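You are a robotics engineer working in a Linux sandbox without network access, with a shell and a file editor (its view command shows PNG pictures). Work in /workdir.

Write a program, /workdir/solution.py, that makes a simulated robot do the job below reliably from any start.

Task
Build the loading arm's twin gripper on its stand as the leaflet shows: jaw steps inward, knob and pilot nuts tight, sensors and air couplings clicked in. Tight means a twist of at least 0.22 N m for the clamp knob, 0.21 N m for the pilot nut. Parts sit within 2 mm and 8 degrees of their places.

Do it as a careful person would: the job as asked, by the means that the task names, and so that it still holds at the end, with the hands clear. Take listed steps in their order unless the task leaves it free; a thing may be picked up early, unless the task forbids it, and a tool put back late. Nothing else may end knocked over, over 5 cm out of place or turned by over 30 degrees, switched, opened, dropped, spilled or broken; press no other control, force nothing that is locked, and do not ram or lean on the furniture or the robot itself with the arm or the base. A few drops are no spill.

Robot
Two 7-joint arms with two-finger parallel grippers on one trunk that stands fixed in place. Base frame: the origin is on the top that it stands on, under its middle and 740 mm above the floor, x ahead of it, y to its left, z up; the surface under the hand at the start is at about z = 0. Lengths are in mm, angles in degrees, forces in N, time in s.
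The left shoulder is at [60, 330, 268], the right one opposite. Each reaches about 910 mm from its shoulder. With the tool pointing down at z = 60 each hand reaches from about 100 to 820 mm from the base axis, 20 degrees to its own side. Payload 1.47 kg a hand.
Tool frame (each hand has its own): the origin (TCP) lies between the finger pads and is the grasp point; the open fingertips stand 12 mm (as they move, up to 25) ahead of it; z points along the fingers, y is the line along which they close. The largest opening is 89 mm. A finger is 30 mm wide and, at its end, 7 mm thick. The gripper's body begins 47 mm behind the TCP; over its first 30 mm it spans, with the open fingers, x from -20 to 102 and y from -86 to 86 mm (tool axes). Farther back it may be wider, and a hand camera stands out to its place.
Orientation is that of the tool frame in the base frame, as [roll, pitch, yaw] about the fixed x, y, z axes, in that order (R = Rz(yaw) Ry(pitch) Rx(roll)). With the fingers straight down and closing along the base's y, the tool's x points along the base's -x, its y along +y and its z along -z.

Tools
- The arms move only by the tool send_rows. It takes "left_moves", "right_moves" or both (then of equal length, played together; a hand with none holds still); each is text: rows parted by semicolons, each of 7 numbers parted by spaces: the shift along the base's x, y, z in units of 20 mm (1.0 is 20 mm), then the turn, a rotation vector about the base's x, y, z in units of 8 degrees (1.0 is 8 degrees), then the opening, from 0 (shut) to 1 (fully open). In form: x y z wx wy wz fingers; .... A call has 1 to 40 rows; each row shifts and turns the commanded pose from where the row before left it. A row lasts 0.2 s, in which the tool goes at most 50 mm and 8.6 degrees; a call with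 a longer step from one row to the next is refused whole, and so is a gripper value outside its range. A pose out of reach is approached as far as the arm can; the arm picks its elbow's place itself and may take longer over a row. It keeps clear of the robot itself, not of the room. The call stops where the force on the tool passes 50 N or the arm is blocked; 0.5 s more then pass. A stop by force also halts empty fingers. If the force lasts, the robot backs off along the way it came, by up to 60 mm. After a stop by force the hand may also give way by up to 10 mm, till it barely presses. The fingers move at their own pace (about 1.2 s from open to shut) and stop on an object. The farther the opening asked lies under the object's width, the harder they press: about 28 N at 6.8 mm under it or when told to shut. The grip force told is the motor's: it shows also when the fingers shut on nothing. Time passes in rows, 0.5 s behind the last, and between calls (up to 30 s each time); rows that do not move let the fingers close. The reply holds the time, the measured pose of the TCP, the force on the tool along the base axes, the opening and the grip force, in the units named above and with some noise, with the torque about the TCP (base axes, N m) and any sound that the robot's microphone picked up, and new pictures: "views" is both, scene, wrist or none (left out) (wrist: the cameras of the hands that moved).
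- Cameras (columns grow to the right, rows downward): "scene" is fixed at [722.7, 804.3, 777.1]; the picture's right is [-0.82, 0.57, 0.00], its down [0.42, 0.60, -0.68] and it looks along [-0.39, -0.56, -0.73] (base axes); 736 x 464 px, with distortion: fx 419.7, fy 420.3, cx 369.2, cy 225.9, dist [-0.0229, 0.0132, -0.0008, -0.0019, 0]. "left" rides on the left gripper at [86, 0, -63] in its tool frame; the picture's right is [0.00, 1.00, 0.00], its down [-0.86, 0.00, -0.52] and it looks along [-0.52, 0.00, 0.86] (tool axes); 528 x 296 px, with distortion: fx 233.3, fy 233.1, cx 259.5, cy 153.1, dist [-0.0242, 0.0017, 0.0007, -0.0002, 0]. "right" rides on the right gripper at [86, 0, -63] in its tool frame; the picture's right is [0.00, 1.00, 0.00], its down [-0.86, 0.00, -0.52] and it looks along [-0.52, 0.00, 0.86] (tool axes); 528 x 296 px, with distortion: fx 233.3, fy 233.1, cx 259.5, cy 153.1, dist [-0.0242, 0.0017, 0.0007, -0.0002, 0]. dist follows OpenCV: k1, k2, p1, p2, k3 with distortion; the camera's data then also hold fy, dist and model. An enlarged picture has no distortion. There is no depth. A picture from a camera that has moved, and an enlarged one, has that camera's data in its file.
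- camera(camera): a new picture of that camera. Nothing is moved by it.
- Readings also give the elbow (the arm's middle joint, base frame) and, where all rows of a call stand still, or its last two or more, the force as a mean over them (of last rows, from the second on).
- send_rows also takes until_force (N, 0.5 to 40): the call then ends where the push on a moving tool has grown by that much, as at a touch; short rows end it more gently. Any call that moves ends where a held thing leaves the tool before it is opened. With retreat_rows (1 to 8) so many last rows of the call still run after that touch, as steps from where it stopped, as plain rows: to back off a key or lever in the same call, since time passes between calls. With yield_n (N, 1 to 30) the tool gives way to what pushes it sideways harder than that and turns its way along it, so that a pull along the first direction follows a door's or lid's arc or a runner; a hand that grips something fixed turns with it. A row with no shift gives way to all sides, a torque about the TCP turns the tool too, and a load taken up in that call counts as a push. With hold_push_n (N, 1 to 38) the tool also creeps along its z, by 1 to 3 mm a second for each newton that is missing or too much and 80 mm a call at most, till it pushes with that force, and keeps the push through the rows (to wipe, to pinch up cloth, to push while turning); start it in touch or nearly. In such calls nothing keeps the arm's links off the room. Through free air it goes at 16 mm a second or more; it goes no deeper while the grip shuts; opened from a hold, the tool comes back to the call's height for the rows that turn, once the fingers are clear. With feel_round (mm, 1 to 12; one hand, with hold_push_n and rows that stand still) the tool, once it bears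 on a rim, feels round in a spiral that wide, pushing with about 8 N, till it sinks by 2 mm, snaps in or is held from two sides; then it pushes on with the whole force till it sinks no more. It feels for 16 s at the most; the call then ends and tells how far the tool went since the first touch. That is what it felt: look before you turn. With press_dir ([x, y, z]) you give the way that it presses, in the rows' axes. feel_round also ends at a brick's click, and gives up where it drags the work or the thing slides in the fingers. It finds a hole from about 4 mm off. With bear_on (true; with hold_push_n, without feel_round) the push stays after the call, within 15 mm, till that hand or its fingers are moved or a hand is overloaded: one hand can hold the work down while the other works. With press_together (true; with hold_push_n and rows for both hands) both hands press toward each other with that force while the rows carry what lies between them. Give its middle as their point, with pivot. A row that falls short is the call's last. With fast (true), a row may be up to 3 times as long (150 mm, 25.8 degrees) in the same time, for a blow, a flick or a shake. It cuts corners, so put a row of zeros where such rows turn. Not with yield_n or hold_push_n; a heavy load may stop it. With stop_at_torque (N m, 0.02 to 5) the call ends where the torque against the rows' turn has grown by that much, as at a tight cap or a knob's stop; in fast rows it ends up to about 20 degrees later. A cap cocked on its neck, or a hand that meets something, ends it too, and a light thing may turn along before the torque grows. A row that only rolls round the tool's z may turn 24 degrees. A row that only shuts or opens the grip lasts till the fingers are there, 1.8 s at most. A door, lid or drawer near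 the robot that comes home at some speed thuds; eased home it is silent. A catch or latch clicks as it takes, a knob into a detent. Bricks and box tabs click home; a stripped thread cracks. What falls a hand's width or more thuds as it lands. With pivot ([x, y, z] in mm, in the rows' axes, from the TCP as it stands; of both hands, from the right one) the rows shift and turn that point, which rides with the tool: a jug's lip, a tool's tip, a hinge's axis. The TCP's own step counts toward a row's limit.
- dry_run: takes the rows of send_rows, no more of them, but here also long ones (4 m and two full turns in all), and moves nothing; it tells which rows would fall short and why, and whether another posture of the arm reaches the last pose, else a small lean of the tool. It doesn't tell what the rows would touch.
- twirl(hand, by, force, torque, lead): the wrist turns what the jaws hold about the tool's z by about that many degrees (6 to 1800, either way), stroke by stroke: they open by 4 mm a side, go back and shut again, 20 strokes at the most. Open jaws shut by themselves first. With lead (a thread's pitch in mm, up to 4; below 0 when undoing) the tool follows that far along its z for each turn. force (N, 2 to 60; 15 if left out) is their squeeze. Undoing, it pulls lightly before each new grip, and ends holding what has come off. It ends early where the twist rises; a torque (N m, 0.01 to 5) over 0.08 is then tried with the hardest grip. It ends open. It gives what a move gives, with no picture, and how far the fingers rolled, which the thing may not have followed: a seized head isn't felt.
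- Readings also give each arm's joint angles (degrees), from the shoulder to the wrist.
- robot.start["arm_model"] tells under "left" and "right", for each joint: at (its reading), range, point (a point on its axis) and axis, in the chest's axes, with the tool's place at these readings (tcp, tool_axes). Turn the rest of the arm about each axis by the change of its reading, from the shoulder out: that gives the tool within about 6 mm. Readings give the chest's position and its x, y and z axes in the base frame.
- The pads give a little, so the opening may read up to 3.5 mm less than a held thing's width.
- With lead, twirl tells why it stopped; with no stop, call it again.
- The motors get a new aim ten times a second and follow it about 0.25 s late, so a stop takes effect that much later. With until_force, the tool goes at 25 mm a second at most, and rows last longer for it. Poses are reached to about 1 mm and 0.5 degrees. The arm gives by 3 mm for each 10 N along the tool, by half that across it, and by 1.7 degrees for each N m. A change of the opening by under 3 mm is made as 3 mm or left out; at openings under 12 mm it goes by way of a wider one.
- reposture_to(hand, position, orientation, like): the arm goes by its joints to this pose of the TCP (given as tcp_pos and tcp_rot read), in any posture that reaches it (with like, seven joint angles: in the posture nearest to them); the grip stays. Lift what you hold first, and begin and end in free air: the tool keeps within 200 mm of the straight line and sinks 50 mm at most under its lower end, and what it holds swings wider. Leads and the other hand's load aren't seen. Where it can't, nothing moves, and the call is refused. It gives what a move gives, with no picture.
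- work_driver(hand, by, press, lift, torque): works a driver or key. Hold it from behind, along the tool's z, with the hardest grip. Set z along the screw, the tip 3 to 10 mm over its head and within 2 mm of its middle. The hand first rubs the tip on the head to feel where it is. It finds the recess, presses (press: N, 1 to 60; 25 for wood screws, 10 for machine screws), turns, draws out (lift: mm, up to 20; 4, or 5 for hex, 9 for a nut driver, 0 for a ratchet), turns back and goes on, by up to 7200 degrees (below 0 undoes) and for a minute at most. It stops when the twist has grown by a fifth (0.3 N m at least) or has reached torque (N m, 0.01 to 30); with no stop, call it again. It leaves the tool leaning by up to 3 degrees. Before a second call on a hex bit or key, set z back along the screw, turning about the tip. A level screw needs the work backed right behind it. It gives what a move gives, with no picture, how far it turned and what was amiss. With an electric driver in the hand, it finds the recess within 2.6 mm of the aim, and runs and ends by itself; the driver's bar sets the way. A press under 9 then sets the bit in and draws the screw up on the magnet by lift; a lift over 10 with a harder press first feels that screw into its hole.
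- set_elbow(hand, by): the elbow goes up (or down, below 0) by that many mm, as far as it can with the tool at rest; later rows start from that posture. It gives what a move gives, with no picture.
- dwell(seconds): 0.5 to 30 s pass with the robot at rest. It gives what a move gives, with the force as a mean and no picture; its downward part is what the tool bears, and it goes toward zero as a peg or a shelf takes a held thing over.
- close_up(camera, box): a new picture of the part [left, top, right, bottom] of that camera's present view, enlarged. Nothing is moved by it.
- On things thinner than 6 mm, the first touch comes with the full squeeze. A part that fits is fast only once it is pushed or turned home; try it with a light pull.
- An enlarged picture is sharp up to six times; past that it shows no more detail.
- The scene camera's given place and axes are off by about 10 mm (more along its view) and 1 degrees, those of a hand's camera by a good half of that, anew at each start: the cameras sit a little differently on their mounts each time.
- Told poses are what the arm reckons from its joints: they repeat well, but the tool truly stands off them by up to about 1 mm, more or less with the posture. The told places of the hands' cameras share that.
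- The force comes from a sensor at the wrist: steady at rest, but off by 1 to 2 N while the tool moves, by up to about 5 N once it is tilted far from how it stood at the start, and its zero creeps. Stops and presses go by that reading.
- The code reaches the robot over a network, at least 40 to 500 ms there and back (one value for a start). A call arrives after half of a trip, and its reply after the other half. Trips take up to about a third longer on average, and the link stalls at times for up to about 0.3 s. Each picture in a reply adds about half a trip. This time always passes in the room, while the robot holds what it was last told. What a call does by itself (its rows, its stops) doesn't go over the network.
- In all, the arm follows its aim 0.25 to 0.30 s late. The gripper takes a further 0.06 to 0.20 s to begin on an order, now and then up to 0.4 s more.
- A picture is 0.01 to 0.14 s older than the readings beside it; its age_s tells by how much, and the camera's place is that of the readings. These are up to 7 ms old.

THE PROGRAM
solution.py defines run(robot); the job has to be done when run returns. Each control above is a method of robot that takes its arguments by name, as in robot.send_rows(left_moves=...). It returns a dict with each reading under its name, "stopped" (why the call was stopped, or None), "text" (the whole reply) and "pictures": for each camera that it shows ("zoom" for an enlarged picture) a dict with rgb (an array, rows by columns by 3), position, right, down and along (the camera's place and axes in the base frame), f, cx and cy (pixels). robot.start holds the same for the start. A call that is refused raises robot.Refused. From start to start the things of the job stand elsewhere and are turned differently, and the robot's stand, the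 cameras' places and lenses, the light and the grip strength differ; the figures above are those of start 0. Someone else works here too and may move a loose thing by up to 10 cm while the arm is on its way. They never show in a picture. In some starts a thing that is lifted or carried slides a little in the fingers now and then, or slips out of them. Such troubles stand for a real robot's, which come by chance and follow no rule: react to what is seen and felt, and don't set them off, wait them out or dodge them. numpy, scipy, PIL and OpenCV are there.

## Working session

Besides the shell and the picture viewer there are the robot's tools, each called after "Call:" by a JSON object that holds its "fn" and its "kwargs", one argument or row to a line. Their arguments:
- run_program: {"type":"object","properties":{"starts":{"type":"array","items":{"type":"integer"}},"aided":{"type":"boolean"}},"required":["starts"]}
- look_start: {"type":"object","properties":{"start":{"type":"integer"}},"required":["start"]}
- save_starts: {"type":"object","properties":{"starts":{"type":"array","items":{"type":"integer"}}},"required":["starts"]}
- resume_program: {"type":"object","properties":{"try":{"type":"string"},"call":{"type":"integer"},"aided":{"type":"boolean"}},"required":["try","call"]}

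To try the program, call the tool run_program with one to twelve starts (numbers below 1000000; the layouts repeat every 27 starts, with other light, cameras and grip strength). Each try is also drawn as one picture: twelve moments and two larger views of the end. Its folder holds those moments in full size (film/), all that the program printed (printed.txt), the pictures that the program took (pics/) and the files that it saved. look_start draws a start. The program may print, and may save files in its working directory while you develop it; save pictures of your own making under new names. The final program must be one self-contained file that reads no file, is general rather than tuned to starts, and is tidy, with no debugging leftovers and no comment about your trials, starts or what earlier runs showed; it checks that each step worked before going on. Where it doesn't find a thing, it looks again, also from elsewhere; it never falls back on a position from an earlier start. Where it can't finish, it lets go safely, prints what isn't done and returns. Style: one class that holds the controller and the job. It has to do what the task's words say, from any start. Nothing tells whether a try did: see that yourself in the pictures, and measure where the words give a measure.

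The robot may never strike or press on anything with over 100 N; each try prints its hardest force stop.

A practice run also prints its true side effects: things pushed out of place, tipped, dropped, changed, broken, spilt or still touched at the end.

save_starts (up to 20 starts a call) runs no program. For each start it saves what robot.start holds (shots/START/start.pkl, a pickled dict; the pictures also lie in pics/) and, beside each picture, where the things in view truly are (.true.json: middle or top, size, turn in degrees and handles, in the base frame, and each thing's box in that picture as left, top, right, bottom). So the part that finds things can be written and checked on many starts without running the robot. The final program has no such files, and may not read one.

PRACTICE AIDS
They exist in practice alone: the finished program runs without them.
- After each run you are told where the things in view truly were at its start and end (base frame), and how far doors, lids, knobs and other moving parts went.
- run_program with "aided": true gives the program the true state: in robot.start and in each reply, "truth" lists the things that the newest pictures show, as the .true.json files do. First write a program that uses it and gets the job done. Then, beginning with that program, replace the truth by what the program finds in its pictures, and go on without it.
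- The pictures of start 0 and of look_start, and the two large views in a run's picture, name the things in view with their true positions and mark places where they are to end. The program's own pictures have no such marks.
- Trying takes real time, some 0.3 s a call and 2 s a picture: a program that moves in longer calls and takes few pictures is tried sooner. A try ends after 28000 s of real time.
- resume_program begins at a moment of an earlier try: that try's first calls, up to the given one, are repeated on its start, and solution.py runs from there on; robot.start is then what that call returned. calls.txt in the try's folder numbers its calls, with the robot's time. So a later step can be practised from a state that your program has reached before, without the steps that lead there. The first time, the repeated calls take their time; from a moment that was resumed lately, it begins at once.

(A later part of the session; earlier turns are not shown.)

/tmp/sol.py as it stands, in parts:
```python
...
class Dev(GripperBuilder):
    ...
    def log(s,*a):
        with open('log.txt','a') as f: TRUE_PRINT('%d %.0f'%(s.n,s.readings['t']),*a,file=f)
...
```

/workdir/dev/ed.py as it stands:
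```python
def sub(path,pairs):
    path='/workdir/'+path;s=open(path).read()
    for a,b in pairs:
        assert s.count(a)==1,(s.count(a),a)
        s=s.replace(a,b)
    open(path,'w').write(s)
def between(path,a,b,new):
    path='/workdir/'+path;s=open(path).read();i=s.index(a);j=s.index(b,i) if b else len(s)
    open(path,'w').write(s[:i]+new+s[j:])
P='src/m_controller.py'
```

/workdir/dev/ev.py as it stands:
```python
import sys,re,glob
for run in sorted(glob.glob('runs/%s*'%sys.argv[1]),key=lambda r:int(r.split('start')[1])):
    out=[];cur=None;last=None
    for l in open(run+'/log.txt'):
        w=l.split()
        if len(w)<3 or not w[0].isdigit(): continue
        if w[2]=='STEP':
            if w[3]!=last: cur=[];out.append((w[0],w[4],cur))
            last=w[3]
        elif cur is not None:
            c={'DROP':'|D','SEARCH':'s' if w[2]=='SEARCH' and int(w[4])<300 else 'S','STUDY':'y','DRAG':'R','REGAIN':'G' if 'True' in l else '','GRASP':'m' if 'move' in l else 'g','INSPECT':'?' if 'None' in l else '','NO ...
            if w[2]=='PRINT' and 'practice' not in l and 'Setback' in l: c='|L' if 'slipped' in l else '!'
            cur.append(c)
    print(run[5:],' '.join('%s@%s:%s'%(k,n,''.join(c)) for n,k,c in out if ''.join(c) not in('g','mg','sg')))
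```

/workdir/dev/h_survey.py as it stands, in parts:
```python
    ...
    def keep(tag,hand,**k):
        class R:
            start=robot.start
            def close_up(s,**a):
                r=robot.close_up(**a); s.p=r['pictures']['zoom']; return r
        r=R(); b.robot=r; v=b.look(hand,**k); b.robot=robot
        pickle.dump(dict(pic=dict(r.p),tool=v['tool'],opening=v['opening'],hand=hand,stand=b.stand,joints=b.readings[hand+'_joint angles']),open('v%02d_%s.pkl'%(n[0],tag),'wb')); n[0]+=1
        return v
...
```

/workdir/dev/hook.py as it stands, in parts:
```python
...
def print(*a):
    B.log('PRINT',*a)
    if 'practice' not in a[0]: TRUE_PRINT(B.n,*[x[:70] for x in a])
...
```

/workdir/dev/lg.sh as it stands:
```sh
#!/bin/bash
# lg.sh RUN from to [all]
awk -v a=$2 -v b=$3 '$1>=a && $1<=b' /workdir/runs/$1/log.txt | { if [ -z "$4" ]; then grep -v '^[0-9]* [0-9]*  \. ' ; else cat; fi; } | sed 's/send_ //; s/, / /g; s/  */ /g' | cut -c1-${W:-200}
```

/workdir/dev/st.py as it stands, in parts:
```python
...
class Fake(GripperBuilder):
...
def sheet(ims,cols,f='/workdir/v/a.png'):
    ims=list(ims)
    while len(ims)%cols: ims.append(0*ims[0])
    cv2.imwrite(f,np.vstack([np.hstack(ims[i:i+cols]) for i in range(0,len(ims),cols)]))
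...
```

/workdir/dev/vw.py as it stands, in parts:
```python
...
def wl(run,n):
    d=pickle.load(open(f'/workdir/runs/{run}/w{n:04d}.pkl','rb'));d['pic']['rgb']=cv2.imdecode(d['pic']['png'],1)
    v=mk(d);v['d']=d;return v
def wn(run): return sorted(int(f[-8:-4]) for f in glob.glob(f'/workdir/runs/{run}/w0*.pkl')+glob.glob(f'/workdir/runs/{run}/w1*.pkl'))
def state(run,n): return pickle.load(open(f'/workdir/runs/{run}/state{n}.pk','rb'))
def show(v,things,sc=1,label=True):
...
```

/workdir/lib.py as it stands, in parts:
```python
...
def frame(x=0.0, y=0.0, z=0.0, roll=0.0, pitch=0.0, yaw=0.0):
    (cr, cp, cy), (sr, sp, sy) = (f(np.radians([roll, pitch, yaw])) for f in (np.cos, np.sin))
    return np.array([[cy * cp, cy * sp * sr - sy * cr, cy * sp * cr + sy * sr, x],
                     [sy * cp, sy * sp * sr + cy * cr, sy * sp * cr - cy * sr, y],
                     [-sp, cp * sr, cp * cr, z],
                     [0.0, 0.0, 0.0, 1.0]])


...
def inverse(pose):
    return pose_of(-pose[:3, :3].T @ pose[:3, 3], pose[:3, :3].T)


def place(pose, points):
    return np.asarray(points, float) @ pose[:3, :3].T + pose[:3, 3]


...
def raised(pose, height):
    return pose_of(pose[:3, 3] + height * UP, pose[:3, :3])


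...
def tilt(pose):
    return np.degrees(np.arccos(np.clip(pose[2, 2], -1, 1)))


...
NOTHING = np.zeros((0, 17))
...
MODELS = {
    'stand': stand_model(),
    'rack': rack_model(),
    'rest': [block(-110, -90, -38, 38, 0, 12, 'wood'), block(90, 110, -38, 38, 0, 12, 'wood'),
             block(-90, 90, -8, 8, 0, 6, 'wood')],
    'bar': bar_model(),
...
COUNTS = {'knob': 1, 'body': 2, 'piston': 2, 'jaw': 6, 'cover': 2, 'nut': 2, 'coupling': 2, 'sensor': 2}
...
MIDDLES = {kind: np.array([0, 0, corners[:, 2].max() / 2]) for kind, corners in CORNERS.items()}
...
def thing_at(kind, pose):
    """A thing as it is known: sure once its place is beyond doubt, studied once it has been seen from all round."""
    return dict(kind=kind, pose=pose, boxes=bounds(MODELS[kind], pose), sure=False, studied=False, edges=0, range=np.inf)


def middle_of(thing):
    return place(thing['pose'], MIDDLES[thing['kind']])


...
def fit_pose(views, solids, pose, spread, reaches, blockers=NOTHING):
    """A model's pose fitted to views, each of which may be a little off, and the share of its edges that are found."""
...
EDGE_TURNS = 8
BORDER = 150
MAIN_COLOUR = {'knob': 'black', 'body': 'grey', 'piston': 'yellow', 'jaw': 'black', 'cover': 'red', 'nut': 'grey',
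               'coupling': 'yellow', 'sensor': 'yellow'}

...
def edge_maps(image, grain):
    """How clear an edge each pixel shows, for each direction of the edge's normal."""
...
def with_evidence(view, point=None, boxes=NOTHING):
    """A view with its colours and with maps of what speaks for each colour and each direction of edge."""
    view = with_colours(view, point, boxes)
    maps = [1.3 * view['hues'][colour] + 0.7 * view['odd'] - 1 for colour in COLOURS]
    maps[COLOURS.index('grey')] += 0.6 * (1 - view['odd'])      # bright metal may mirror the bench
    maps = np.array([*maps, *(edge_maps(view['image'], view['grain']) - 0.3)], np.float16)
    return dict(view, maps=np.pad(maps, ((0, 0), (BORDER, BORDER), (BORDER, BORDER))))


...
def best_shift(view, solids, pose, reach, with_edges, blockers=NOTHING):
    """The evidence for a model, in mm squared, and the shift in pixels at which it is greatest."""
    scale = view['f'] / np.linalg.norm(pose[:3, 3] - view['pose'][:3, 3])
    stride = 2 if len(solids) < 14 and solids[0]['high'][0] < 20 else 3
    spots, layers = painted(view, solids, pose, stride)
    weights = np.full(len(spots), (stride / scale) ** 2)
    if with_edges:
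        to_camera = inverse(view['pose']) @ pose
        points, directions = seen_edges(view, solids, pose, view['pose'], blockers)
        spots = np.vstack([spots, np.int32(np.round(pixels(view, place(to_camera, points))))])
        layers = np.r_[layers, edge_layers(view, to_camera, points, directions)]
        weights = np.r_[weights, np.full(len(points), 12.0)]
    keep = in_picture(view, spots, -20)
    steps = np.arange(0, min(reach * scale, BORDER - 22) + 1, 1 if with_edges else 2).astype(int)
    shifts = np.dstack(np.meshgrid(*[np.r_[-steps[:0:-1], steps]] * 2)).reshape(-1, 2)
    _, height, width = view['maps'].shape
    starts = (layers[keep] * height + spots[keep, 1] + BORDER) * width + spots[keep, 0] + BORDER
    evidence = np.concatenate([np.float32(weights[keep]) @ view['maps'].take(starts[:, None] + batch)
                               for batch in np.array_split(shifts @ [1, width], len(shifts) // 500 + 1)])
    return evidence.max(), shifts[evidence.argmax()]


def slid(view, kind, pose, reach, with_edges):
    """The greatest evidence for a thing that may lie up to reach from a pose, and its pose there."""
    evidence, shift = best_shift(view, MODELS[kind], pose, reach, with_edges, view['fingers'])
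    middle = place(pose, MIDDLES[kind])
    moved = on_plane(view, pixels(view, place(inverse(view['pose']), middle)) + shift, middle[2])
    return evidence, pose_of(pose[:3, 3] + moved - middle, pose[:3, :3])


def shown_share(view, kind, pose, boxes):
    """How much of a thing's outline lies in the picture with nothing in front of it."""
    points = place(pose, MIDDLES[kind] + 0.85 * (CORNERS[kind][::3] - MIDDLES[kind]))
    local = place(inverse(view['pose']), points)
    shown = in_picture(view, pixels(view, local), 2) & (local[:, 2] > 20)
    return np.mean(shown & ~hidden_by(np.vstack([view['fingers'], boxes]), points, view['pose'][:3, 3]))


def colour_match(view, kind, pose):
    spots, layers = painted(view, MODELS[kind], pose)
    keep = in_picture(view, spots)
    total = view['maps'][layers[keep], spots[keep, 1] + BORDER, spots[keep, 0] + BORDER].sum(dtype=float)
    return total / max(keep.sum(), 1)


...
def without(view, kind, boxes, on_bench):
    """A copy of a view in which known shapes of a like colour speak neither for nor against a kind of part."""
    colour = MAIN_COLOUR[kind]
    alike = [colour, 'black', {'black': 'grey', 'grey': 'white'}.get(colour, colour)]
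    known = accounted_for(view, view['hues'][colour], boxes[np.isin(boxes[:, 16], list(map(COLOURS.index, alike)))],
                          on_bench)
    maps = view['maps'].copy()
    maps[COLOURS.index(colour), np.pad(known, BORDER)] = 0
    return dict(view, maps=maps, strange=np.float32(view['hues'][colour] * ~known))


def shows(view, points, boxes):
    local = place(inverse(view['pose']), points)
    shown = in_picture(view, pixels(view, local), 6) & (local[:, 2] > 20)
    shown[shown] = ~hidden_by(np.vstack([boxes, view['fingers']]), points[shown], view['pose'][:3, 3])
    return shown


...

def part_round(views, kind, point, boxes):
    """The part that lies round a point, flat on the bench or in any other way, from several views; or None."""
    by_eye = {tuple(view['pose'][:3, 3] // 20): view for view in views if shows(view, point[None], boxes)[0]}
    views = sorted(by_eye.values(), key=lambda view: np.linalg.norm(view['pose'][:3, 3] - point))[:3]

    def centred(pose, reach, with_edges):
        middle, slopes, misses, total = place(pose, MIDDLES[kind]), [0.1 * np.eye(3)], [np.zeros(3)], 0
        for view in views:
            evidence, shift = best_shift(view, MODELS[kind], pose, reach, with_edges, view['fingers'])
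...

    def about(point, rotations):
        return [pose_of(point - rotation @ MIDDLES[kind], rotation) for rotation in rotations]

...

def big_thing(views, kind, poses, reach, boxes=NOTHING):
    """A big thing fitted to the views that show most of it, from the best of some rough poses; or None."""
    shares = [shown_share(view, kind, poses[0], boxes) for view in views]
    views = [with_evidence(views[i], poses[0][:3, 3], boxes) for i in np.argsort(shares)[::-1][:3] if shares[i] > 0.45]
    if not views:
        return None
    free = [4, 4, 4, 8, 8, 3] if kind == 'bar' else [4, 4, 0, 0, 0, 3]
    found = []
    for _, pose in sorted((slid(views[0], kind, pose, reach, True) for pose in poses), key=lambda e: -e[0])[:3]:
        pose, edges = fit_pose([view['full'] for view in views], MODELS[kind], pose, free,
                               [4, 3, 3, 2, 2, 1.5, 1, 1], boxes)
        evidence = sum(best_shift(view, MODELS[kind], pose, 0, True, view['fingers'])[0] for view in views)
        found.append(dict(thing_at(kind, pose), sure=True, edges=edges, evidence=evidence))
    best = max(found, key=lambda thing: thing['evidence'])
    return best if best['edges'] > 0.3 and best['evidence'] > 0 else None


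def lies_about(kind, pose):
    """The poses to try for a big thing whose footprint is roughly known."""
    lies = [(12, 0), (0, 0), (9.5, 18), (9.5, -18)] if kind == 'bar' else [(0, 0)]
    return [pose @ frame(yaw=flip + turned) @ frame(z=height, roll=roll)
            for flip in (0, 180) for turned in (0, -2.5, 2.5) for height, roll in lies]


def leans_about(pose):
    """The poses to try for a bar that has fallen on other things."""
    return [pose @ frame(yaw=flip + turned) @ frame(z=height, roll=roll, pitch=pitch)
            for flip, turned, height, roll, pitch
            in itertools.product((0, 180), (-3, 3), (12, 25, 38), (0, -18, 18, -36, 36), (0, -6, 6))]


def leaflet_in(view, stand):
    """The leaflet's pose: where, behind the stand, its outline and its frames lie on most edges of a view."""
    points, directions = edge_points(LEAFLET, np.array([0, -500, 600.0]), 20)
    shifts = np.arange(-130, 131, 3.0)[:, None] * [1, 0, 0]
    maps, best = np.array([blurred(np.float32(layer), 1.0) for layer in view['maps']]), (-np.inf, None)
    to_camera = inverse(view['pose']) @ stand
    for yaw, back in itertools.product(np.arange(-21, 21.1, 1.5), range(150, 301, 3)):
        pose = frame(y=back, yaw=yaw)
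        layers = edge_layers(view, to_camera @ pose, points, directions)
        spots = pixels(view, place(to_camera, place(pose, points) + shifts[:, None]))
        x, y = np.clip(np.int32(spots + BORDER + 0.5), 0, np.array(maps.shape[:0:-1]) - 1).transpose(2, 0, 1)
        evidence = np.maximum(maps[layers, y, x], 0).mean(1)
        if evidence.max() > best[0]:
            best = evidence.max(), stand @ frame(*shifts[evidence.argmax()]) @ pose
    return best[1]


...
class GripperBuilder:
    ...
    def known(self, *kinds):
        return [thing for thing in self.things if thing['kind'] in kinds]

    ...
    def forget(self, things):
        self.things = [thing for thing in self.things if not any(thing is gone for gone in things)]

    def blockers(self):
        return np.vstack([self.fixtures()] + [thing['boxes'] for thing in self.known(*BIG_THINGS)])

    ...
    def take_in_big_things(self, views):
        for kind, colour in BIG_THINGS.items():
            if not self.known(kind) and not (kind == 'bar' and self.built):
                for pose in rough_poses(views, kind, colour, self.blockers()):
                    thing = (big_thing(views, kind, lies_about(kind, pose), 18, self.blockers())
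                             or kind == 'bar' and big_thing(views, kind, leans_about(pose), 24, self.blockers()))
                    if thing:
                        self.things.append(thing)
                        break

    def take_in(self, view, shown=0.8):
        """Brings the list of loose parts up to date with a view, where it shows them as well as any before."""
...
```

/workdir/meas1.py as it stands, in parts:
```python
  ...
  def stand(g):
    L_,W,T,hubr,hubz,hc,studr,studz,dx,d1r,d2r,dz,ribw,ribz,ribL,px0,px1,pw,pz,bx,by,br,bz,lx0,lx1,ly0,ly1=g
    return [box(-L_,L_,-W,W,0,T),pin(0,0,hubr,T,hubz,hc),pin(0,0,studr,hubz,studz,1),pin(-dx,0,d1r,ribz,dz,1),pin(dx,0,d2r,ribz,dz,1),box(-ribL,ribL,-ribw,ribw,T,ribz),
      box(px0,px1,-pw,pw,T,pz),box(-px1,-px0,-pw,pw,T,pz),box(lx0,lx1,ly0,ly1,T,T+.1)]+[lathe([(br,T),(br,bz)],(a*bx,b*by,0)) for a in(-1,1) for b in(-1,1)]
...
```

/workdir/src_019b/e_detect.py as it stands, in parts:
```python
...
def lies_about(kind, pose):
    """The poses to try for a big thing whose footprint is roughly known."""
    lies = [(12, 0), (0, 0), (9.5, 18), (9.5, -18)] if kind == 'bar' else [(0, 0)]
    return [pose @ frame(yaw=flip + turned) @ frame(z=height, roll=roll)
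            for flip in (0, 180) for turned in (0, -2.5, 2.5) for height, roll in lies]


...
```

View /workdir/v/a.png

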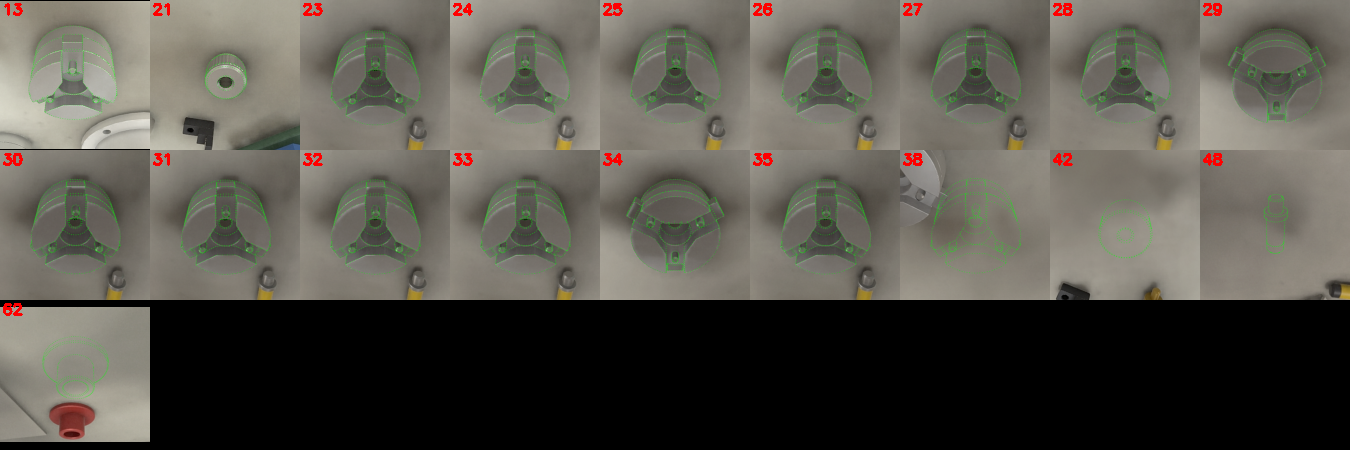

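```bash
cd /workdir && cat > dev/t37.py <<'E'
# replay of surveys
from st import *
import lib,sys
a,b=map(int,sys.argv[2].split('/'))
runs=[r for p in sys.argv[1].split(',') for r in sorted(glob.glob('runs/%s_*'%p))][a::b]
for run in runs:
    name=run[5:];w=next((l.split() for l in open(run+'/log.txt') if ' SEARCH ' in l),None)
    if not w or not glob.glob(run+'/state*.pk'): continue
    ns=[x for x in wn(name) if int(w[6])<x<=int(w[0])];B=Fake(name,ns[0]);old=B.__dict__['things'];f=sorted(int(f.split('state')[-1][:-3]) for f in glob.glob(f'{run}/state*.pk'))[0];old=state(name,f)['things']
    B.things=[];B.kind='bar';B.built=[];t0=time.time();views=[wl(name,n) for n in ns];B.take_in_big_things(views);boxes=B.blockers()
    for v in views: B.take_in(with_evidence(v,boxes=boxes))
    def far(t,L): return all(x['kind']!=t['kind'] or np.linalg.norm(middle_of(x)-middle_of(t))>8 or abs(tilt(x['pose'])-tilt(t['pose']))>20 for x in L)
    d=lambda t:'%s%s t%d e%.2f c%.2f%s'%(t['kind'],place(inverse(B.stand),middle_of(t))[:2].round().astype(int),tilt(t['pose']),t['edges'],t.get('colour',0),'' if t['sure'] else '?')
    print(name,'%.0fs'%(time.time()-t0),{k:(sum(t['sure'] for t in B.known(k)),len(B.known(k))) for k in COUNTS if len(B.known(k))!=COUNTS[k] or not all(t['sure'] for t in B.known(k))},'NEW',[d(t) for t in B.things if far(t,old)],'GONE',[d(t) for t in old if far(t,B.things)],flush=True)
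E
(timeout 570 ./py dev/t37.py 019,015 0/2 > /tmp/v0.txt 2>&1 &); timeout 570 ./py dev/t37.py 019,015 1/2 > /tmp/v1.txt 2>&1; sleep 5; cat /tmp/v0.txt /tmp/v1.txt | cut -c1-420
```

```text
019_start0 58s {} NEW [] GONE []
019_start11 51s {} NEW [] GONE []
019_start14 83s {} NEW [] GONE []
019_start3 75s {'nut': (np.int64(1), 2)} NEW ['nut[234  -3] t180 e0.54 c0.60?'] GONE ['nut[234  -3] t0 e0.58 c0.38']
019_start10 54s {} NEW [] GONE []
019_start13 75s {} NEW [] GONE []
019_start2 55s {'coupling': (np.int64(1), 1)} NEW ['nut[314 135] t0 e0.59 c0.92'] GONE []
019_start4 54s {} NEW [] GONE []
019_start7 68s {} NEW ['cover[-417  153] t0 e0.39 c0.90'] GONE ['cover[-416  150] t119 e0.58 c0.89?']
Traceback (most recent call last):
  File "/workdir/dev/t37.py", line 9, in <module>
    ns=[x for x in wn(name) if int(w[6])<x<=int(w[0])];B=Fake(name,ns[0]);old=B.__dict__['things'];f=sorted(int(f.split('state')[-1][:-3]) for f in glob.glob(f'{run}/state*.pk'))[0];old=state(name,f)['things']
                               ~~~^^^^^^
ValueError: invalid literal for int() with base 10: '1,'
```

```bash
cd /workdir && pkill -f t37.py; ./py dev/ev.py 018; for r in 1 5 9; do echo == $r; W=210 dev/lg.sh 018_start$r 60 400 | grep -v 'STAND\|SEAT' | head -42; done; grep -h 'slipped out' runs/*/log.txt | grep PRINT | awk '{print $6}' | sort | uniq -c;  grep -h ' GRASP ' runs/*/log.txt | awk '{print $5}' | sort | uniq -c
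```

```text
018_start1 bar@72:g|Dns?sRsSCSSSS
018_start5 bar@83:g|DnsRsmnnng|Ds?sSg!g!g!g knob@333:sg|Ds
018_start9 bar@81:g|Dns?sg knob@141:sg|D
== 1
72 113 SEARCH right 451 from 29 cpu 32 {'rack': 1 'bar': 1 'knob': 1 'body': 2 'piston': 2 'jaw': 6 'cover': 2 'nut': 2 'coupling': 2 'sensor': 2}
72 113 bar[ 1 140 56] y0 t0 e0.82 c0.00 <T 1 t0>; rack[301 94 7] y0 t0 e0.78 c0.00; sensor[-25 80 7] y-73 t93 e0.64 c0.68 <T 291 t93>; jaw[315 -39 14] y-90 t0 e0.64 c0.86 <T 1 t0>; nut[196 -19 11] y44 t0 e0.55 
72 113 STEP 0 bar real 213 cpu 42
76 151 INSPECT bar[ 1 140 56] y0 t0 e0.82 c0.00 <T 1 t0> -> bar[ -1 140 55] y0 t0 e0.81 c0.00 <T 1 t0>
76 151 GRASP right bar direct cost 26 lean 0 open 68 w58 [ 472.6 -104.8 39.9]
82 165 DROP bar [ 11. 35. 106.]
84 168 LOSE ('bar' 'was dropped for practice') [ 10. 0. 106.]
84 168 PRINT Setback: the bar was dropped for practice.
86 171 STEP 0 bar real 279 cpu 46
86 171 NOWAY [ 374. -204. 116.]
99 187 SEARCH right 113 from 86 cpu 52 {'rack': 1 'rest': 1 'bar': 1 'knob': 1 'body': 2 'piston': 2 'jaw': 6 'cover': 2 'nut': 2 'coupling': 2 'sensor': 3}
99 187 bar[111 80 46] y9 t33 e0.34 c0.00 <T 118 t105>
99 187 CHOOSE cpu 52
102 221 INSPECT bar[111 80 46] y9 t33 e0.34 c0.00 <T 118 t105> -> None bar[101 72 46] y8 t33 e0.35 c0.00 <T 111 t105>
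114 234 SEARCH right 113 from 102 cpu 15 {'rack': 1 'rest': 1 'bar': 1 'knob': 1 'body': 2 'piston': 2 'jaw': 6 'cover': 2 'nut': 2 'coupling': 2 'sensor': 3}
114 234 bar[101 72 46] y8 t33 e0.35 c0.00 <T 111 t105>
114 234 CHOOSE cpu 28
114 234 DRAG right bar[101 72 46] y8 t33 e0.35 c0.00 <T 111 t105> [60. 0. 0.] lean 0 [ 493.5 -218.4 32.8]
132 290 SEARCH right 113 from 120 cpu 44 {'rack': 1 'rest': 1 'knob': 1 'body': 2 'piston': 2 'jaw': 7 'cover': 2 'nut': 2 'coupling': 2 'sensor': 2}
132 290 
176 387 SEARCH right 451 from 132 cpu 94 {'rack': 1 'rest': 1 'knob': 1 'body': 2 'piston': 2 'jaw': 10 'cover': 2 'nut': 2 'coupling': 2 'sensor': 2}
176 387 rack[301 94 7] y0 t0 e0.78 c0.00; cover[-218 -122 12] y44 t0 e0.71 c0.88 <T 1 t0>; piston[-377 48 22] y44 t0 e0.67 c0.74 <T 2 t0>; piston[-270 -22 22] y44 t0 e0.75 c0.87 <T 1 t0>; jaw[255 314 14] y-47 t
203 459 CAL left [5.3 5.7 3.5] [ 368.1 -197.9 0.3] -44.87
232 504 SEARCH left 451 from 203 cpu 38 {'rack': 1 'rest': 1 'knob': 1 'body': 2 'piston': 2 'jaw': 7 'cover': 2 'nut': 2 'coupling': 2 'sensor': 2}
232 504 rack[301 94 7] y0 t0 e0.78 c0.00; cover[-218 -122 12] y44 t0 e0.71 c0.88 <T 1 t0>; piston[-377 48 22] y44 t0 e0.67 c0.74 <T 2 t0>; piston[-270 -22 22] y44 t0 e0.75 c0.87 <T 1 t0>; jaw[255 314 14] y-47 t
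280 606 SEARCH right 451 from 234 cpu 63 {'rack': 1 'rest': 1 'knob': 1 'body': 2 'piston': 2 'jaw': 7 'cover': 2 'nut': 2 'coupling': 2 'sensor': 2}
280 606 rack[301 94 7] y0 t0 e0.78 c0.00; cover[-218 -122 12] y44 t0 e0.71 c0.88 <T 1 t0>; piston[-270 -22 22] y44 t0 e0.75 c0.87 <T 1 t0>; jaw[255 314 14] y-47 t0 e0.67 c0.86 <T 1 t0>; rest[ 1 139 6] y0 t0 e0.
322 692 SEARCH left 451 from 283 cpu 51 {'rack': 1 'rest': 1 'knob': 1 'body': 2 'piston': 1 'jaw': 6 'cover': 2 'nut': 2 'coupling': 2 'sensor': 2}
322 692 rack[301 94 7] y0 t0 e0.78 c0.00; cover[-218 -122 12] y44 t0 e0.71 c0.88 <T 1 t0>; jaw[255 314 14] y-47 t0 e0.67 c0.86 <T 1 t0>; rest[ 1 139 6] y0 t0 e0.59 c0.00; sensor[-72 172 7] y-44 t93 e0.75 c0.85 
367 793 SEARCH right 451 from 324 cpu 64 {'rack': 1 'rest': 1 'knob': 1 'body': 2 'piston': 2 'jaw': 6 'cover': 2 'nut': 2 'coupling': 2 'sensor': 2}
367 793 rack[301 94 7] y0 t0 e0.78 c0.00; jaw[255 314 14] y-47 t0 e0.67 c0.86 <T 1 t0>; rest[ 1 139 6] y0 t0 e0.59 c0.00; coupling[206 25 8] y115 t93 e0.78 c0.66; knob[325 142 16] y44 t0 e0.50 c0.98 <T 1 t0>; j
367 793 PRINT Not fitted: bar knob body body piston piston jaw jaw jaw jaw jaw jaw cover cover nut nut coupling coupling sensor sensor.
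== 5
76 98 NOWAY [338. 443. 260.]
83 113 SEARCH left 411 from 30 cpu 34 {'rack': 1 'bar': 1 'knob': 1 'body': 2 'piston': 2 'jaw': 6 'cover': 2 'nut': 2 'coupling': 2 'sensor': 2}
83 113 bar[ -1 140 56] y0 t0 e0.71 c0.00 <T 1 t0>; rack[301 97 8] y0 t0 e0.65 c0.00; cover[-260 184 12] y135 t0 e0.79 c0.88 <T 2 t0>; body[ -83 -139 18] y-137 t0 e0.56 c0.64 <T 5 t0>; cover[-289 296 12] y135 t0
83 113 STEP 0 bar real 221 cpu 43
87 149 INSPECT bar[ -1 140 56] y0 t0 e0.71 c0.00 <T 1 t0> -> bar[ 1 140 55] y0 t0 e0.75 c0.00 <T 2 t0>
87 149 GRASP left bar direct cost 28 lean 0 open 68 w58 [460.5 162.1 39.3]
94 162 HELD [-0.2 -0.1 -0.1] [ 0. 0. -0.] 0.50
96 167 DROP bar [ 9. -0. 90.]
98 169 LOSE ('bar' 'was dropped for practice') [ 9. -0. 90.]
98 169 PRINT Setback: the bar was dropped for practice.
100 172 STEP 0 bar real 294 cpu 49
100 172 NOWAY [366. 266. 115.]
113 184 SEARCH left 113 from 100 cpu 14 {'rack': 1 'rest': 1 'bar': 1 'knob': 1 'body': 2 'piston': 2 'jaw': 6 'cover': 2 'nut': 2 'coupling': 2 'sensor': 2}
113 184 bar[-24 -1 43] y0 t1 e0.30 c0.00 <T 37 t0>
113 184 CHOOSE cpu 34
113 184 DRAG left bar[-24 -1 43] y0 t1 e0.30 c0.00 <T 37 t0> [-46. 39. 0.] lean 0 [380.9 317.7 35.2]
133 239 SEARCH left 113 from 119 cpu 29 {'rack': 1 'rest': 1 'bar': 1 'knob': 1 'body': 2 'piston': 2 'jaw': 6 'cover': 2 'nut': 2 'coupling': 2 'sensor': 2}
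133 239 bar[ 1 4 55] y-2 t5 e0.39 c0.00 <T 17 t0>
133 239 CHOOSE cpu 32
136 273 INSPECT bar[ 1 4 55] y-2 t5 e0.39 c0.00 <T 17 t0> -> bar[ 1 2 59] y-1 t4 e0.54 c0.00 <T 13 t0>
136 273 GRASP left bar move cost 104 lean 4 open 68 w58 [337.4 235.5 43.2]
142 284 NOWAY [388. 600. 92.]
144 286 NOWAY [336. 237. 111.]
146 289 NOWAY [468. 622. 92.]
156 313 INSPECT bar[-290 -210 43] y-164 t0 e0.00 c0.00 <T 7 t0> -> bar[-296 -211 44] y-164 t0 e0.68 c0.00 <T 2 t0>
156 313 GRASP left bar direct cost 31 lean 0 open 68 w58 [424.8 618.9 27.8]
162 330 DROP bar [-157. -56. 102.]
164 331 LOSE ('bar' 'was dropped for practice') [-145. -49. 101.]
164 331 PRINT Setback: the bar was dropped for practice.
166 334 STEP 0 bar real 593 cpu 120
178 343 SEARCH left 113 from 166 cpu 28 {'rack': 1 'rest': 1 'bar': 1 'knob': 1 'body': 2 'piston': 2 'jaw': 6 'cover': 2 'nut': 2 'coupling': 2 'sensor': 2}
178 343 bar[-148 -72 56] y-79 t5 e0.32 c0.00 <T 25 t0>
178 343 CHOOSE cpu 29
182 377 INSPECT bar[-148 -72 56] y-79 t5 e0.32 c0.00 <T 25 t0> -> None 
197 392 SEARCH left 113 from 182 cpu 75 {'rack': 1 'rest': 1 'knob': 1 'body': 1 'piston': 2 'jaw': 6 'cover': 2 'nut': 2 'coupling': 2 'sensor': 2}
197 392 
242 477 SEARCH left 411 from 197 cpu 42 {'rack': 1 'rest': 1 'bar': 1 'knob': 1 'body': 1 'piston': 2 'jaw': 6 'cover': 2 'nut': 2 'coupling': 2 'sensor': 2}
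242 477 rack[301 97 8] y0 t0 e0.65 c0.00; rest[ -1 141 6] y0 t0 e0.62 c0.00; knob[132 71 16] y135 t0 e0.60 c0.99 <T 2 t0>; jaw[-36 88 15] y-4 t0 e0.74 c0.89 <T 2 t0>; jaw[ 66 -174 15] y117 t0 e0.60 c0.84 <T 3 t
242 477 CHOOSE cpu 118
246 512 INSPECT bar[-147 -65 68] y-77 t6 e0.37 c0.00 <T 11 t0> -> bar[-148 -68 70] y-78 t6 e0.38 c0.00 <T 10 t0>
246 512 GRASP left bar direct cost 44 lean 15 open 68 w58 [423.6 420.6 54.4]
253 528 HELD SLID [inf inf] [ 0.1 0. -0.1] [-0. 0.1 0. ] 0.27
== 9
81 123 SEARCH left 401 from 29 cpu 31 {'rack': 1 'bar': 1 'knob': 1 'body': 2 'piston': 2 'jaw': 6 'cover': 2 'nut': 2 'coupling': 1 'sensor': 2}
81 123 bar[ 15 161 55] y177 t0 e0.82 c0.00 <T 0 t0>; rack[300 95 8] y0 t0 e0.83 c0.00; body[-234 18 18] y-115 t0 e0.67 c0.99 <T 2 t0>; jaw[ 177 -152 14] y45 t0 e0.77 c0.77 <T 1 t0>; sensor[171 -95 8] y-44 t93 e
81 123 STEP 0 bar real 224 cpu 41
85 159 INSPECT bar[ 15 161 55] y177 t0 e0.82 c0.00 <T 0 t0> -> bar[ 15 161 55] y177 t0 e0.76 c0.00 <T 1 t0>
85 159 GRASP left bar direct cost 28 lean 0 open 68 w58 [477.5 79.9 39.9]
91 176 DROP bar [ 29. 28. 107.]
93 178 LOSE ('bar' 'was dropped for practice') [ 27. 27. 107.]
93 178 PRINT Setback: the bar was dropped for practice.
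95 181 STEP 0 bar real 290 cpu 44
95 181 NOWAY [361. 192. 115.]
109 197 SEARCH left 113 from 95 cpu 24 {'rack': 1 'rest': 1 'bar': 1 'knob': 1 'body': 2 'piston': 2 'jaw': 6 'cover': 2 'nut': 2 'coupling': 2 'sensor': 2}
109 197 bar[50 39 57] y128 t1 e0.36 c0.00 <T 13 t9>
109 197 CHOOSE cpu 25
112 227 INSPECT bar[50 39 57] y128 t1 e0.36 c0.00 <T 13 t9> -> None 
124 239 SEARCH left 113 from 112 cpu 21 {'rack': 1 'rest': 1 'bar': 1 'knob': 1 'body': 2 'piston': 2 'jaw': 6 'cover': 2 'nut': 2 'coupling': 2 'sensor': 2}
124 239 bar[45 46 66] y128 t8 e0.69 c0.00 <T 1 t9>
124 239 CHOOSE cpu 21
127 263 INSPECT bar[45 46 66] y128 t8 e0.69 c0.00 <T 1 t9> -> bar[46 47 66] y128 t8 e0.76 c0.00 <T 1 t9>
127 263 GRASP left bar direct cost 52 lean 5 open 68 w58 [363.7 134.1 52.6]
135 284 HELD [-0.1 -0. -0.1] [0. 0.1 0. ] 0.70
141 296 CHECK bar 0
141 296 STEP 1 knob real 506 cpu 97
154 312 SEARCH left 112 from 141 cpu 7 {'rack': 1 'rest': 1 'knob': 1 'body': 2 'piston': 2 'jaw': 6 'cover': 2 'nut': 2 'coupling': 2 'sensor': 2}
154 312 knob[284 41 16] y134 t0 e0.61 c0.98 <T 1 t0>
158 324 INSPECT knob[284 41 16] y134 t0 e0.61 c0.98 <T 1 t0> -> knob[284 40 16] y134 t0 e0.45 c1.00 <T 2 t0>
158 324 GRASP left knob direct cost 8 lean 0 open 45 w35 [195.1 -31.3 36.3]
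165 341 HELD [-0.2 -0. -0.4] [-0. -0.1 -0. ] 0.37
166 343 DROP knob [-0. -1. 99.]
168 346 LOSE ('knob' 'was dropped for practice') [-0. -1. 99.]
168 346 PRINT Setback: the knob was dropped for practice.
170 349 STEP 1 knob real 581 cpu 110
173 354 CHECK knob 8.575325737869932
173 354 PRINT Not fitted: knob body body piston piston jaw jaw jaw jaw jaw jaw cover cover nut nut coupling coupling sensor sensor.
173 354 CRASH Traceback (most recent call last):
      1 bar
      1 body
      4 coupling
      2 cover
     19 jaw
      3 nut
      4 piston
      3 sensor
     43 bar
     80 body
     60 coupling
     59 cover
    252 jaw
     40 knob
     55 nut
     50 piston
     41 sensor
```

```bash
cd /workdir && grep -l 'bar slipped' runs/*/log.txt; cat > /tmp/e.py <<'E'
from ed import *
D='src/e_detect.py'
sub(D,[("""    maps = np.array([*maps, *(edge_maps(view['image'], view['grain']) - 0.3)], np.float16)
""","""    maps = np.int8(np.round(PERCENT * np.array([*maps, *(edge_maps(view['image'], view['grain']) - 0.3)], np.float32)))
"""),
("BORDER = 150\n","BORDER = 150\nPERCENT = 100               # the maps of evidence are kept as small whole numbers\n"),
("    return evidence.max(), shifts[evidence.argmax()]","    return evidence.max() / PERCENT, shifts[evidence.argmax()]"),
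("    return total / max(keep.sum(), 1)","    return total / max(keep.sum(), 1) / PERCENT"),
("""    return dict(view, maps=maps, strange=np.float32(view['hues'][colour] * ~known))""",
"""    return dict(view, maps=maps, strange=np.float32(view['hues'][colour] * ~known), hues=None, odd=None)"""),
])
between(D,"def part_round(","    def about(point",'''def centred(views, kind, poses, count, reach, with_edges):
    """The best of some poses, each shifted to where several views agree that it suits."""
    found = []
    for pose in poses:
        middle, slopes, misses, total = place(pose, MIDDLES[kind]), [0.1 * np.eye(3)], [np.zeros(3)], 0
        for view in views:
            evidence, shift = best_shift(view, MODELS[kind], pose, reach, with_edges, view['fingers'])
            local = place(inverse(view['pose']), middle)
            slopes.append(np.c_[np.eye(2), -local[:2] / local[2]] @ view['pose'][:3, :3].T)
            misses.append(shift * local[2] / view['f'])
            total += evidence
        found.append((total, frame(*np.linalg.lstsq(np.vstack(slopes), np.concatenate(misses), rcond=None)[0]) @ pose))
    return [pose for _, pose in sorted(found, key=lambda entry: -entry[0])[:count]]


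def part_round(views, kind, point, boxes):
    """The part that lies round a point, flat on the bench or in any other way, from several views; or None."""
    by_eye = {tuple(view['pose'][:3, 3] // 20): view for view in views if shows(view, point[None], boxes)[0]}
    views = sorted(by_eye.values(), key=lambda view: np.linalg.norm(view['pose'][:3, 3] - point))[:3]
    best = functools.partial(centred, views, kind)

''')
between(D,"def big_thing(","def lies_about",'''def views_of(views, kind, pose, boxes, least=0.45):
    """Up to three views that show most of a big thing, with their evidence."""
    shares = [shown_share(view, kind, pose, boxes) for view in views]
    return [with_evidence(views[i], pose[:3, 3], boxes) for i in np.argsort(shares)[::-1][:3] if shares[i] > least]


def best_fit(views, kind, poses, boxes, rounds=1):
    """A big thing fitted to views from the best of some close poses; or None."""
    free, found = [4, 4, 4, 8, 8, 3] if kind == 'bar' else [4, 4, 0, 0, 0, 3], []
    for pose in poses:
        for _ in range(rounds):
            pose, edges = fit_pose([view['full'] for view in views], MODELS[kind], pose, free,
                                   [4, 3, 3, 2, 2, 1.5, 1, 1], boxes)
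        evidence = sum(best_shift(view, MODELS[kind], pose, 0, True, view['fingers'])[0] for view in views)
        found.append(dict(thing_at(kind, pose), sure=True, edges=edges, evidence=evidence))
    best = max(found, key=lambda thing: thing['evidence'] * thing['edges'])
    return best if best['edges'] > (0.45 if kind == 'bar' else 0.3) and best['evidence'] > 0 else None


def big_thing(views, kind, poses, reach, boxes=NOTHING):
    """A big thing that lies within reach of one of some rough poses; or None."""
    views = views_of(views, kind, poses[0], boxes)
    if not views:
        return None
    tries = sorted((slid(views[0], kind, pose, reach, True) for pose in poses), key=lambda entry: -entry[0])
    return best_fit(views, kind, [pose for _, pose in tries[:3]], boxes)


def fallen_bar(views, footprint, boxes):
    """The bar where it has fallen on other things, at any height and slant; or None."""
    views = views_of(views, 'bar', raised(footprint, 20), boxes, 0.3)
    if not views:
        return None
    poses = [footprint @ frame(z=20, yaw=flip + turned) @ frame(roll=roll, pitch=pitch) for flip, turned, roll, pitch
             in itertools.product((0, 180), (-5, 0, 5), (0, -18, 18, -36, 36), (0, -6, 6))]
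    poses = centred(views, 'bar', centred(views, 'bar', poses, 30, 36, False), 6, 8, True)
    return best_fit(views, 'bar', poses, boxes, 3)


''')
between(D,"def leans_about","def leaflet_in","")
sub(P,[("or kind == 'bar' and big_thing(views, kind, leans_about(pose), 24, self.blockers()))","or kind == 'bar' and fallen_bar(views, pose, self.blockers()))")])
E
./py /tmp/e.py; ./py build.py; cat > dev/t38.py <<'E'
from st import *
import lib
ims=[]
for run,a,b in (('018_start1',86,99),('018_start1',102,114),('018_start5',100,113),('018_start5',119,133),('018_start5',166,178),('018_start5',182,197),('018_start5',197,242),('018_start9',95,109),('018_start9',112,124),('018_start5',30,83)):
    ns=[x for x in wn(run) if a<x<=b];B=Fake(run,ns[0]);B.kind='bar';B.forget(B.known('bar'));views=[wl(run,n) for n in ns];t0=time.time()
    B.take_in_big_things(views);f=(B.known('bar') or [None])[0]
    tr=[x for x in views[-1]['d']['truth'] if x['name']=='carrier bar']
    print(run,a,len(views),f and 'e%.2f t%d %s'%(f['edges'],tilt(f['pose']),middle_of(f).round()),tr and (tr[0]['centre'],tr[0].get('tilt')),'%.0fs'%(time.time()-t0),flush=True)
    p=middle_of(f) if f else np.array(tr[0]['centre']) if tr else B.stand[:3,3]
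    v=max(views,key=lambda v:shown_share(v,'bar',f['pose'] if f else frame(*p-[0,0,40]),NOTHING));ims.append(cv2.resize(show(v,[f] if f else [],1,False),(370,208),interpolation=cv2.INTER_AREA))
sheet(ims,4)
E
./py dev/t38.py
```

```text
runs/009_start1/log.txt
018_start1 86 6 None ([450.0, -118.0, 20.0], 105) 36s
018_start1 102 6 None ([450.0, -118.0, 20.0], 105) 23s
018_start5 100 6 e0.79 t0 [368. 268.  71.] ([368.0, 269.0, 71.0], 0) 14s
018_start5 119 6 e0.75 t0 [369. 269.  72.] ([368.0, 269.0, 71.0], 0) 8s
018_start5 166 6 e0.50 t1 [429. 418.  81.] ([428.0, 419.0, 79.0], 0) 13s
018_start5 182 6 e0.54 t1 [429. 419.  79.] ([428.0, 419.0, 79.0], 0) 14s
018_start5 197 18 e0.48 t17 [435. 422.  64.] ([428.0, 419.0, 79.0], 0) 12s
018_start9 95 6 e0.69 t7 [369. 134.  66.] ([369.0, 132.0, 66.0], 9) 17s
018_start9 112 6 e0.47 t6 [368. 133.  67.] ([369.0, 132.0, 66.0], 9) 14s
018_start5 30 18 e0.78 t0 [468. 169.  56.] ([467.0, 170.0, 55.0], 0) 6s
```

View /workdir/v/a.png

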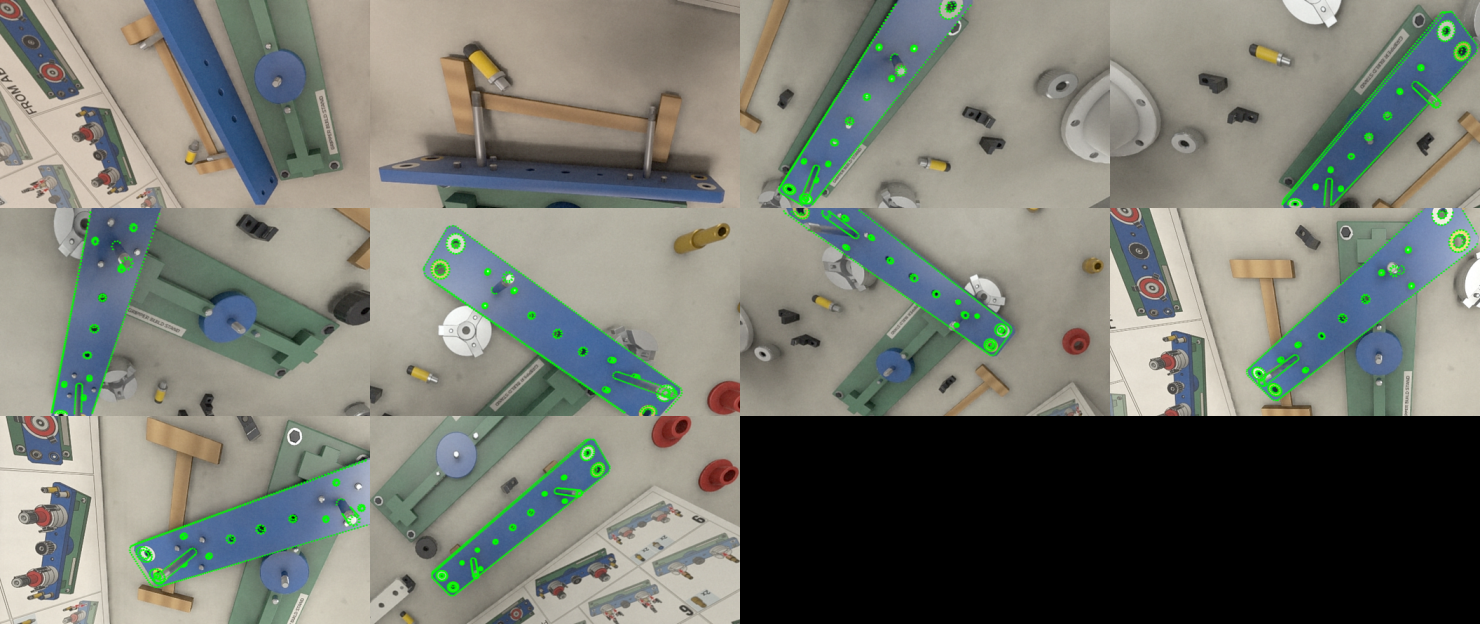

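```bash
cd /workdir && cat > /tmp/e.py <<'E'
from ed import *
D='src/e_detect.py'
between(D,"def best_fit(","def big_thing",'''def best_fit(views, kind, poses, boxes):
    """A big thing fitted to views from the best of some close poses, either way round; or None."""
    def fitted(pose):
        free = [4, 4, 4, 8, 8, 3] if kind == 'bar' else [4, 4, 0, 0, 0, 3]
        pose, edges = fit_pose([view['full'] for view in views], MODELS[kind], pose, free,
                               [4, 3, 3, 2, 2, 1.5, 1, 1], boxes)
        evidence = sum(best_shift(view, MODELS[kind], pose, 0, True, view['fingers'])[0] for view in views)
        return dict(thing_at(kind, pose), sure=True, edges=edges, evidence=evidence)

    for _ in range(4 if kind == 'bar' else 2):
        best = max(map(fitted, poses), key=lambda thing: thing['evidence'] * thing['edges'])
        poses = best['pose'], best['pose'] @ frame(yaw=180)
    return best if best['edges'] > (0.5 if kind == 'bar' else 0.3) and best['evidence'] > 0 else None


''')
sub(D,[("best_fit(views, 'bar', poses, boxes, 3)","best_fit(views, 'bar', poses, boxes)")])
E
./py /tmp/e.py; ./py build.py; ./py dev/t38.py;  grep -h 'INSPECT bar' runs/01[3-9]*/log.txt | grep -v '^runs/018' | sed 's/.*-> //' | grep -o 'e0\.[0-9]*' | sort | uniq -c | paste -s; grep -h '^[0-9]* [0-9]*     bar' runs/01[3-79]*/log.txt | grep -o 'bar[^;]*' | grep -o 'e0\.[0-9]*' | sort | uniq -c | paste -s
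```

```text
018_start1 86 6 None ([450.0, -118.0, 20.0], 105) 40s
018_start1 102 6 None ([450.0, -118.0, 20.0], 105) 24s
018_start5 100 6 e0.79 t0 [368. 268.  71.] ([368.0, 269.0, 71.0], 0) 14s
018_start5 119 6 e0.75 t0 [369. 269.  72.] ([368.0, 269.0, 71.0], 0) 14s
018_start5 166 6 e0.77 t0 [429. 419.  79.] ([428.0, 419.0, 79.0], 0) 14s
018_start5 182 6 None ([428.0, 419.0, 79.0], 0) 42s
018_start5 197 18 e0.54 t15 [433. 423.  66.] ([428.0, 419.0, 79.0], 0) 11s
018_start9 95 6 e0.53 t5 [366. 135.  64.] ([369.0, 132.0, 66.0], 9) 6s
018_start9 112 6 e0.76 t8 [369. 133.  66.] ([369.0, 132.0, 66.0], 9) 5s
018_start5 30 18 e0.78 t0 [468. 169.  56.] ([467.0, 170.0, 55.0], 0) 9s
      1 e0.35	      1 e0.38	      1 e0.41	      1 e0.42	      1 e0.54	      1 e0.57	      1 e0.68	      1 e0.73	      6 e0.75	      5 e0.76	      1 e0.77	      2 e0.78	      1 e0.79	      1 e0.80	      4 e0.81	      3 e0.82	      1 e0.83	      1 e0.84
      1 e0.61	      1 e0.64	      1 e0.67	      1 e0.69	      2 e0.71	      2 e0.72	      1 e0.73	      2 e0.74	      3 e0.76	      1 e0.77	      3 e0.78	      4 e0.79	      2 e0.80	      2 e0.81	      5 e0.82	      1 e0.83	      1 e0.84	      1 e0.86
```

```bash
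cd /workdir && cat > /tmp/e.py <<'E'
from ed import *
D='src/e_detect.py'
between(D,"    for _ in range(4 if kind == 'bar' else 2):","def big_thing",'''    for count in (3, 2, 1, 1):
        found = sorted(map(fitted, poses), key=lambda thing: -thing['evidence'] * thing['edges'])
        if found[0]['edges'] > 0.7:
            break
        poses = [thing['pose'] @ frame(yaw=flip) for thing in found[:count] for flip in (0, 180)]
    return found[0] if found[0]['edges'] > (0.5 if kind == 'bar' else 0.3) and found[0]['evidence'] > 0 else None


''')
between(P,"                    thing = (big_thing(views, kind, lies_about(kind, pose), 18","    def take_in(self",'''                    found = [big_thing(views, kind, lies_about(kind, pose), 18, self.blockers())]
                    if kind == 'bar' and not (found[0] and found[0]['edges'] > 0.65):
                        found.append(fallen_bar(views, pose, self.blockers()))
                    if any(found):
                        self.things.append(max(filter(None, found), key=lambda thing: thing['edges']))
                        break

''')
E
./py /tmp/e.py; ./py build.py; ./py dev/t38.py
```

```text
018_start1 86 6 None ([450.0, -118.0, 20.0], 105) 48s
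018_start1 102 6 None ([450.0, -118.0, 20.0], 105) 31s
018_start5 100 6 e0.78 t0 [368. 268.  72.] ([368.0, 269.0, 71.0], 0) 16s
018_start5 119 6 e0.75 t0 [369. 269.  71.] ([368.0, 269.0, 71.0], 0) 15s
018_start5 166 6 e0.77 t0 [429. 419.  79.] ([428.0, 419.0, 79.0], 0) 16s
018_start5 182 6 e0.75 t0 [429. 419.  79.] ([428.0, 419.0, 79.0], 0) 13s
018_start5 197 18 e0.54 t15 [433. 423.  66.] ([428.0, 419.0, 79.0], 0) 16s
018_start9 95 6 e0.77 t8 [369. 133.  66.] ([369.0, 132.0, 66.0], 9) 21s
018_start9 112 6 e0.76 t8 [369. 133.  66.] ([369.0, 132.0, 66.0], 9) 7s
018_start5 30 18 e0.78 t0 [468. 169.  56.] ([467.0, 170.0, 55.0], 0) 7s
```

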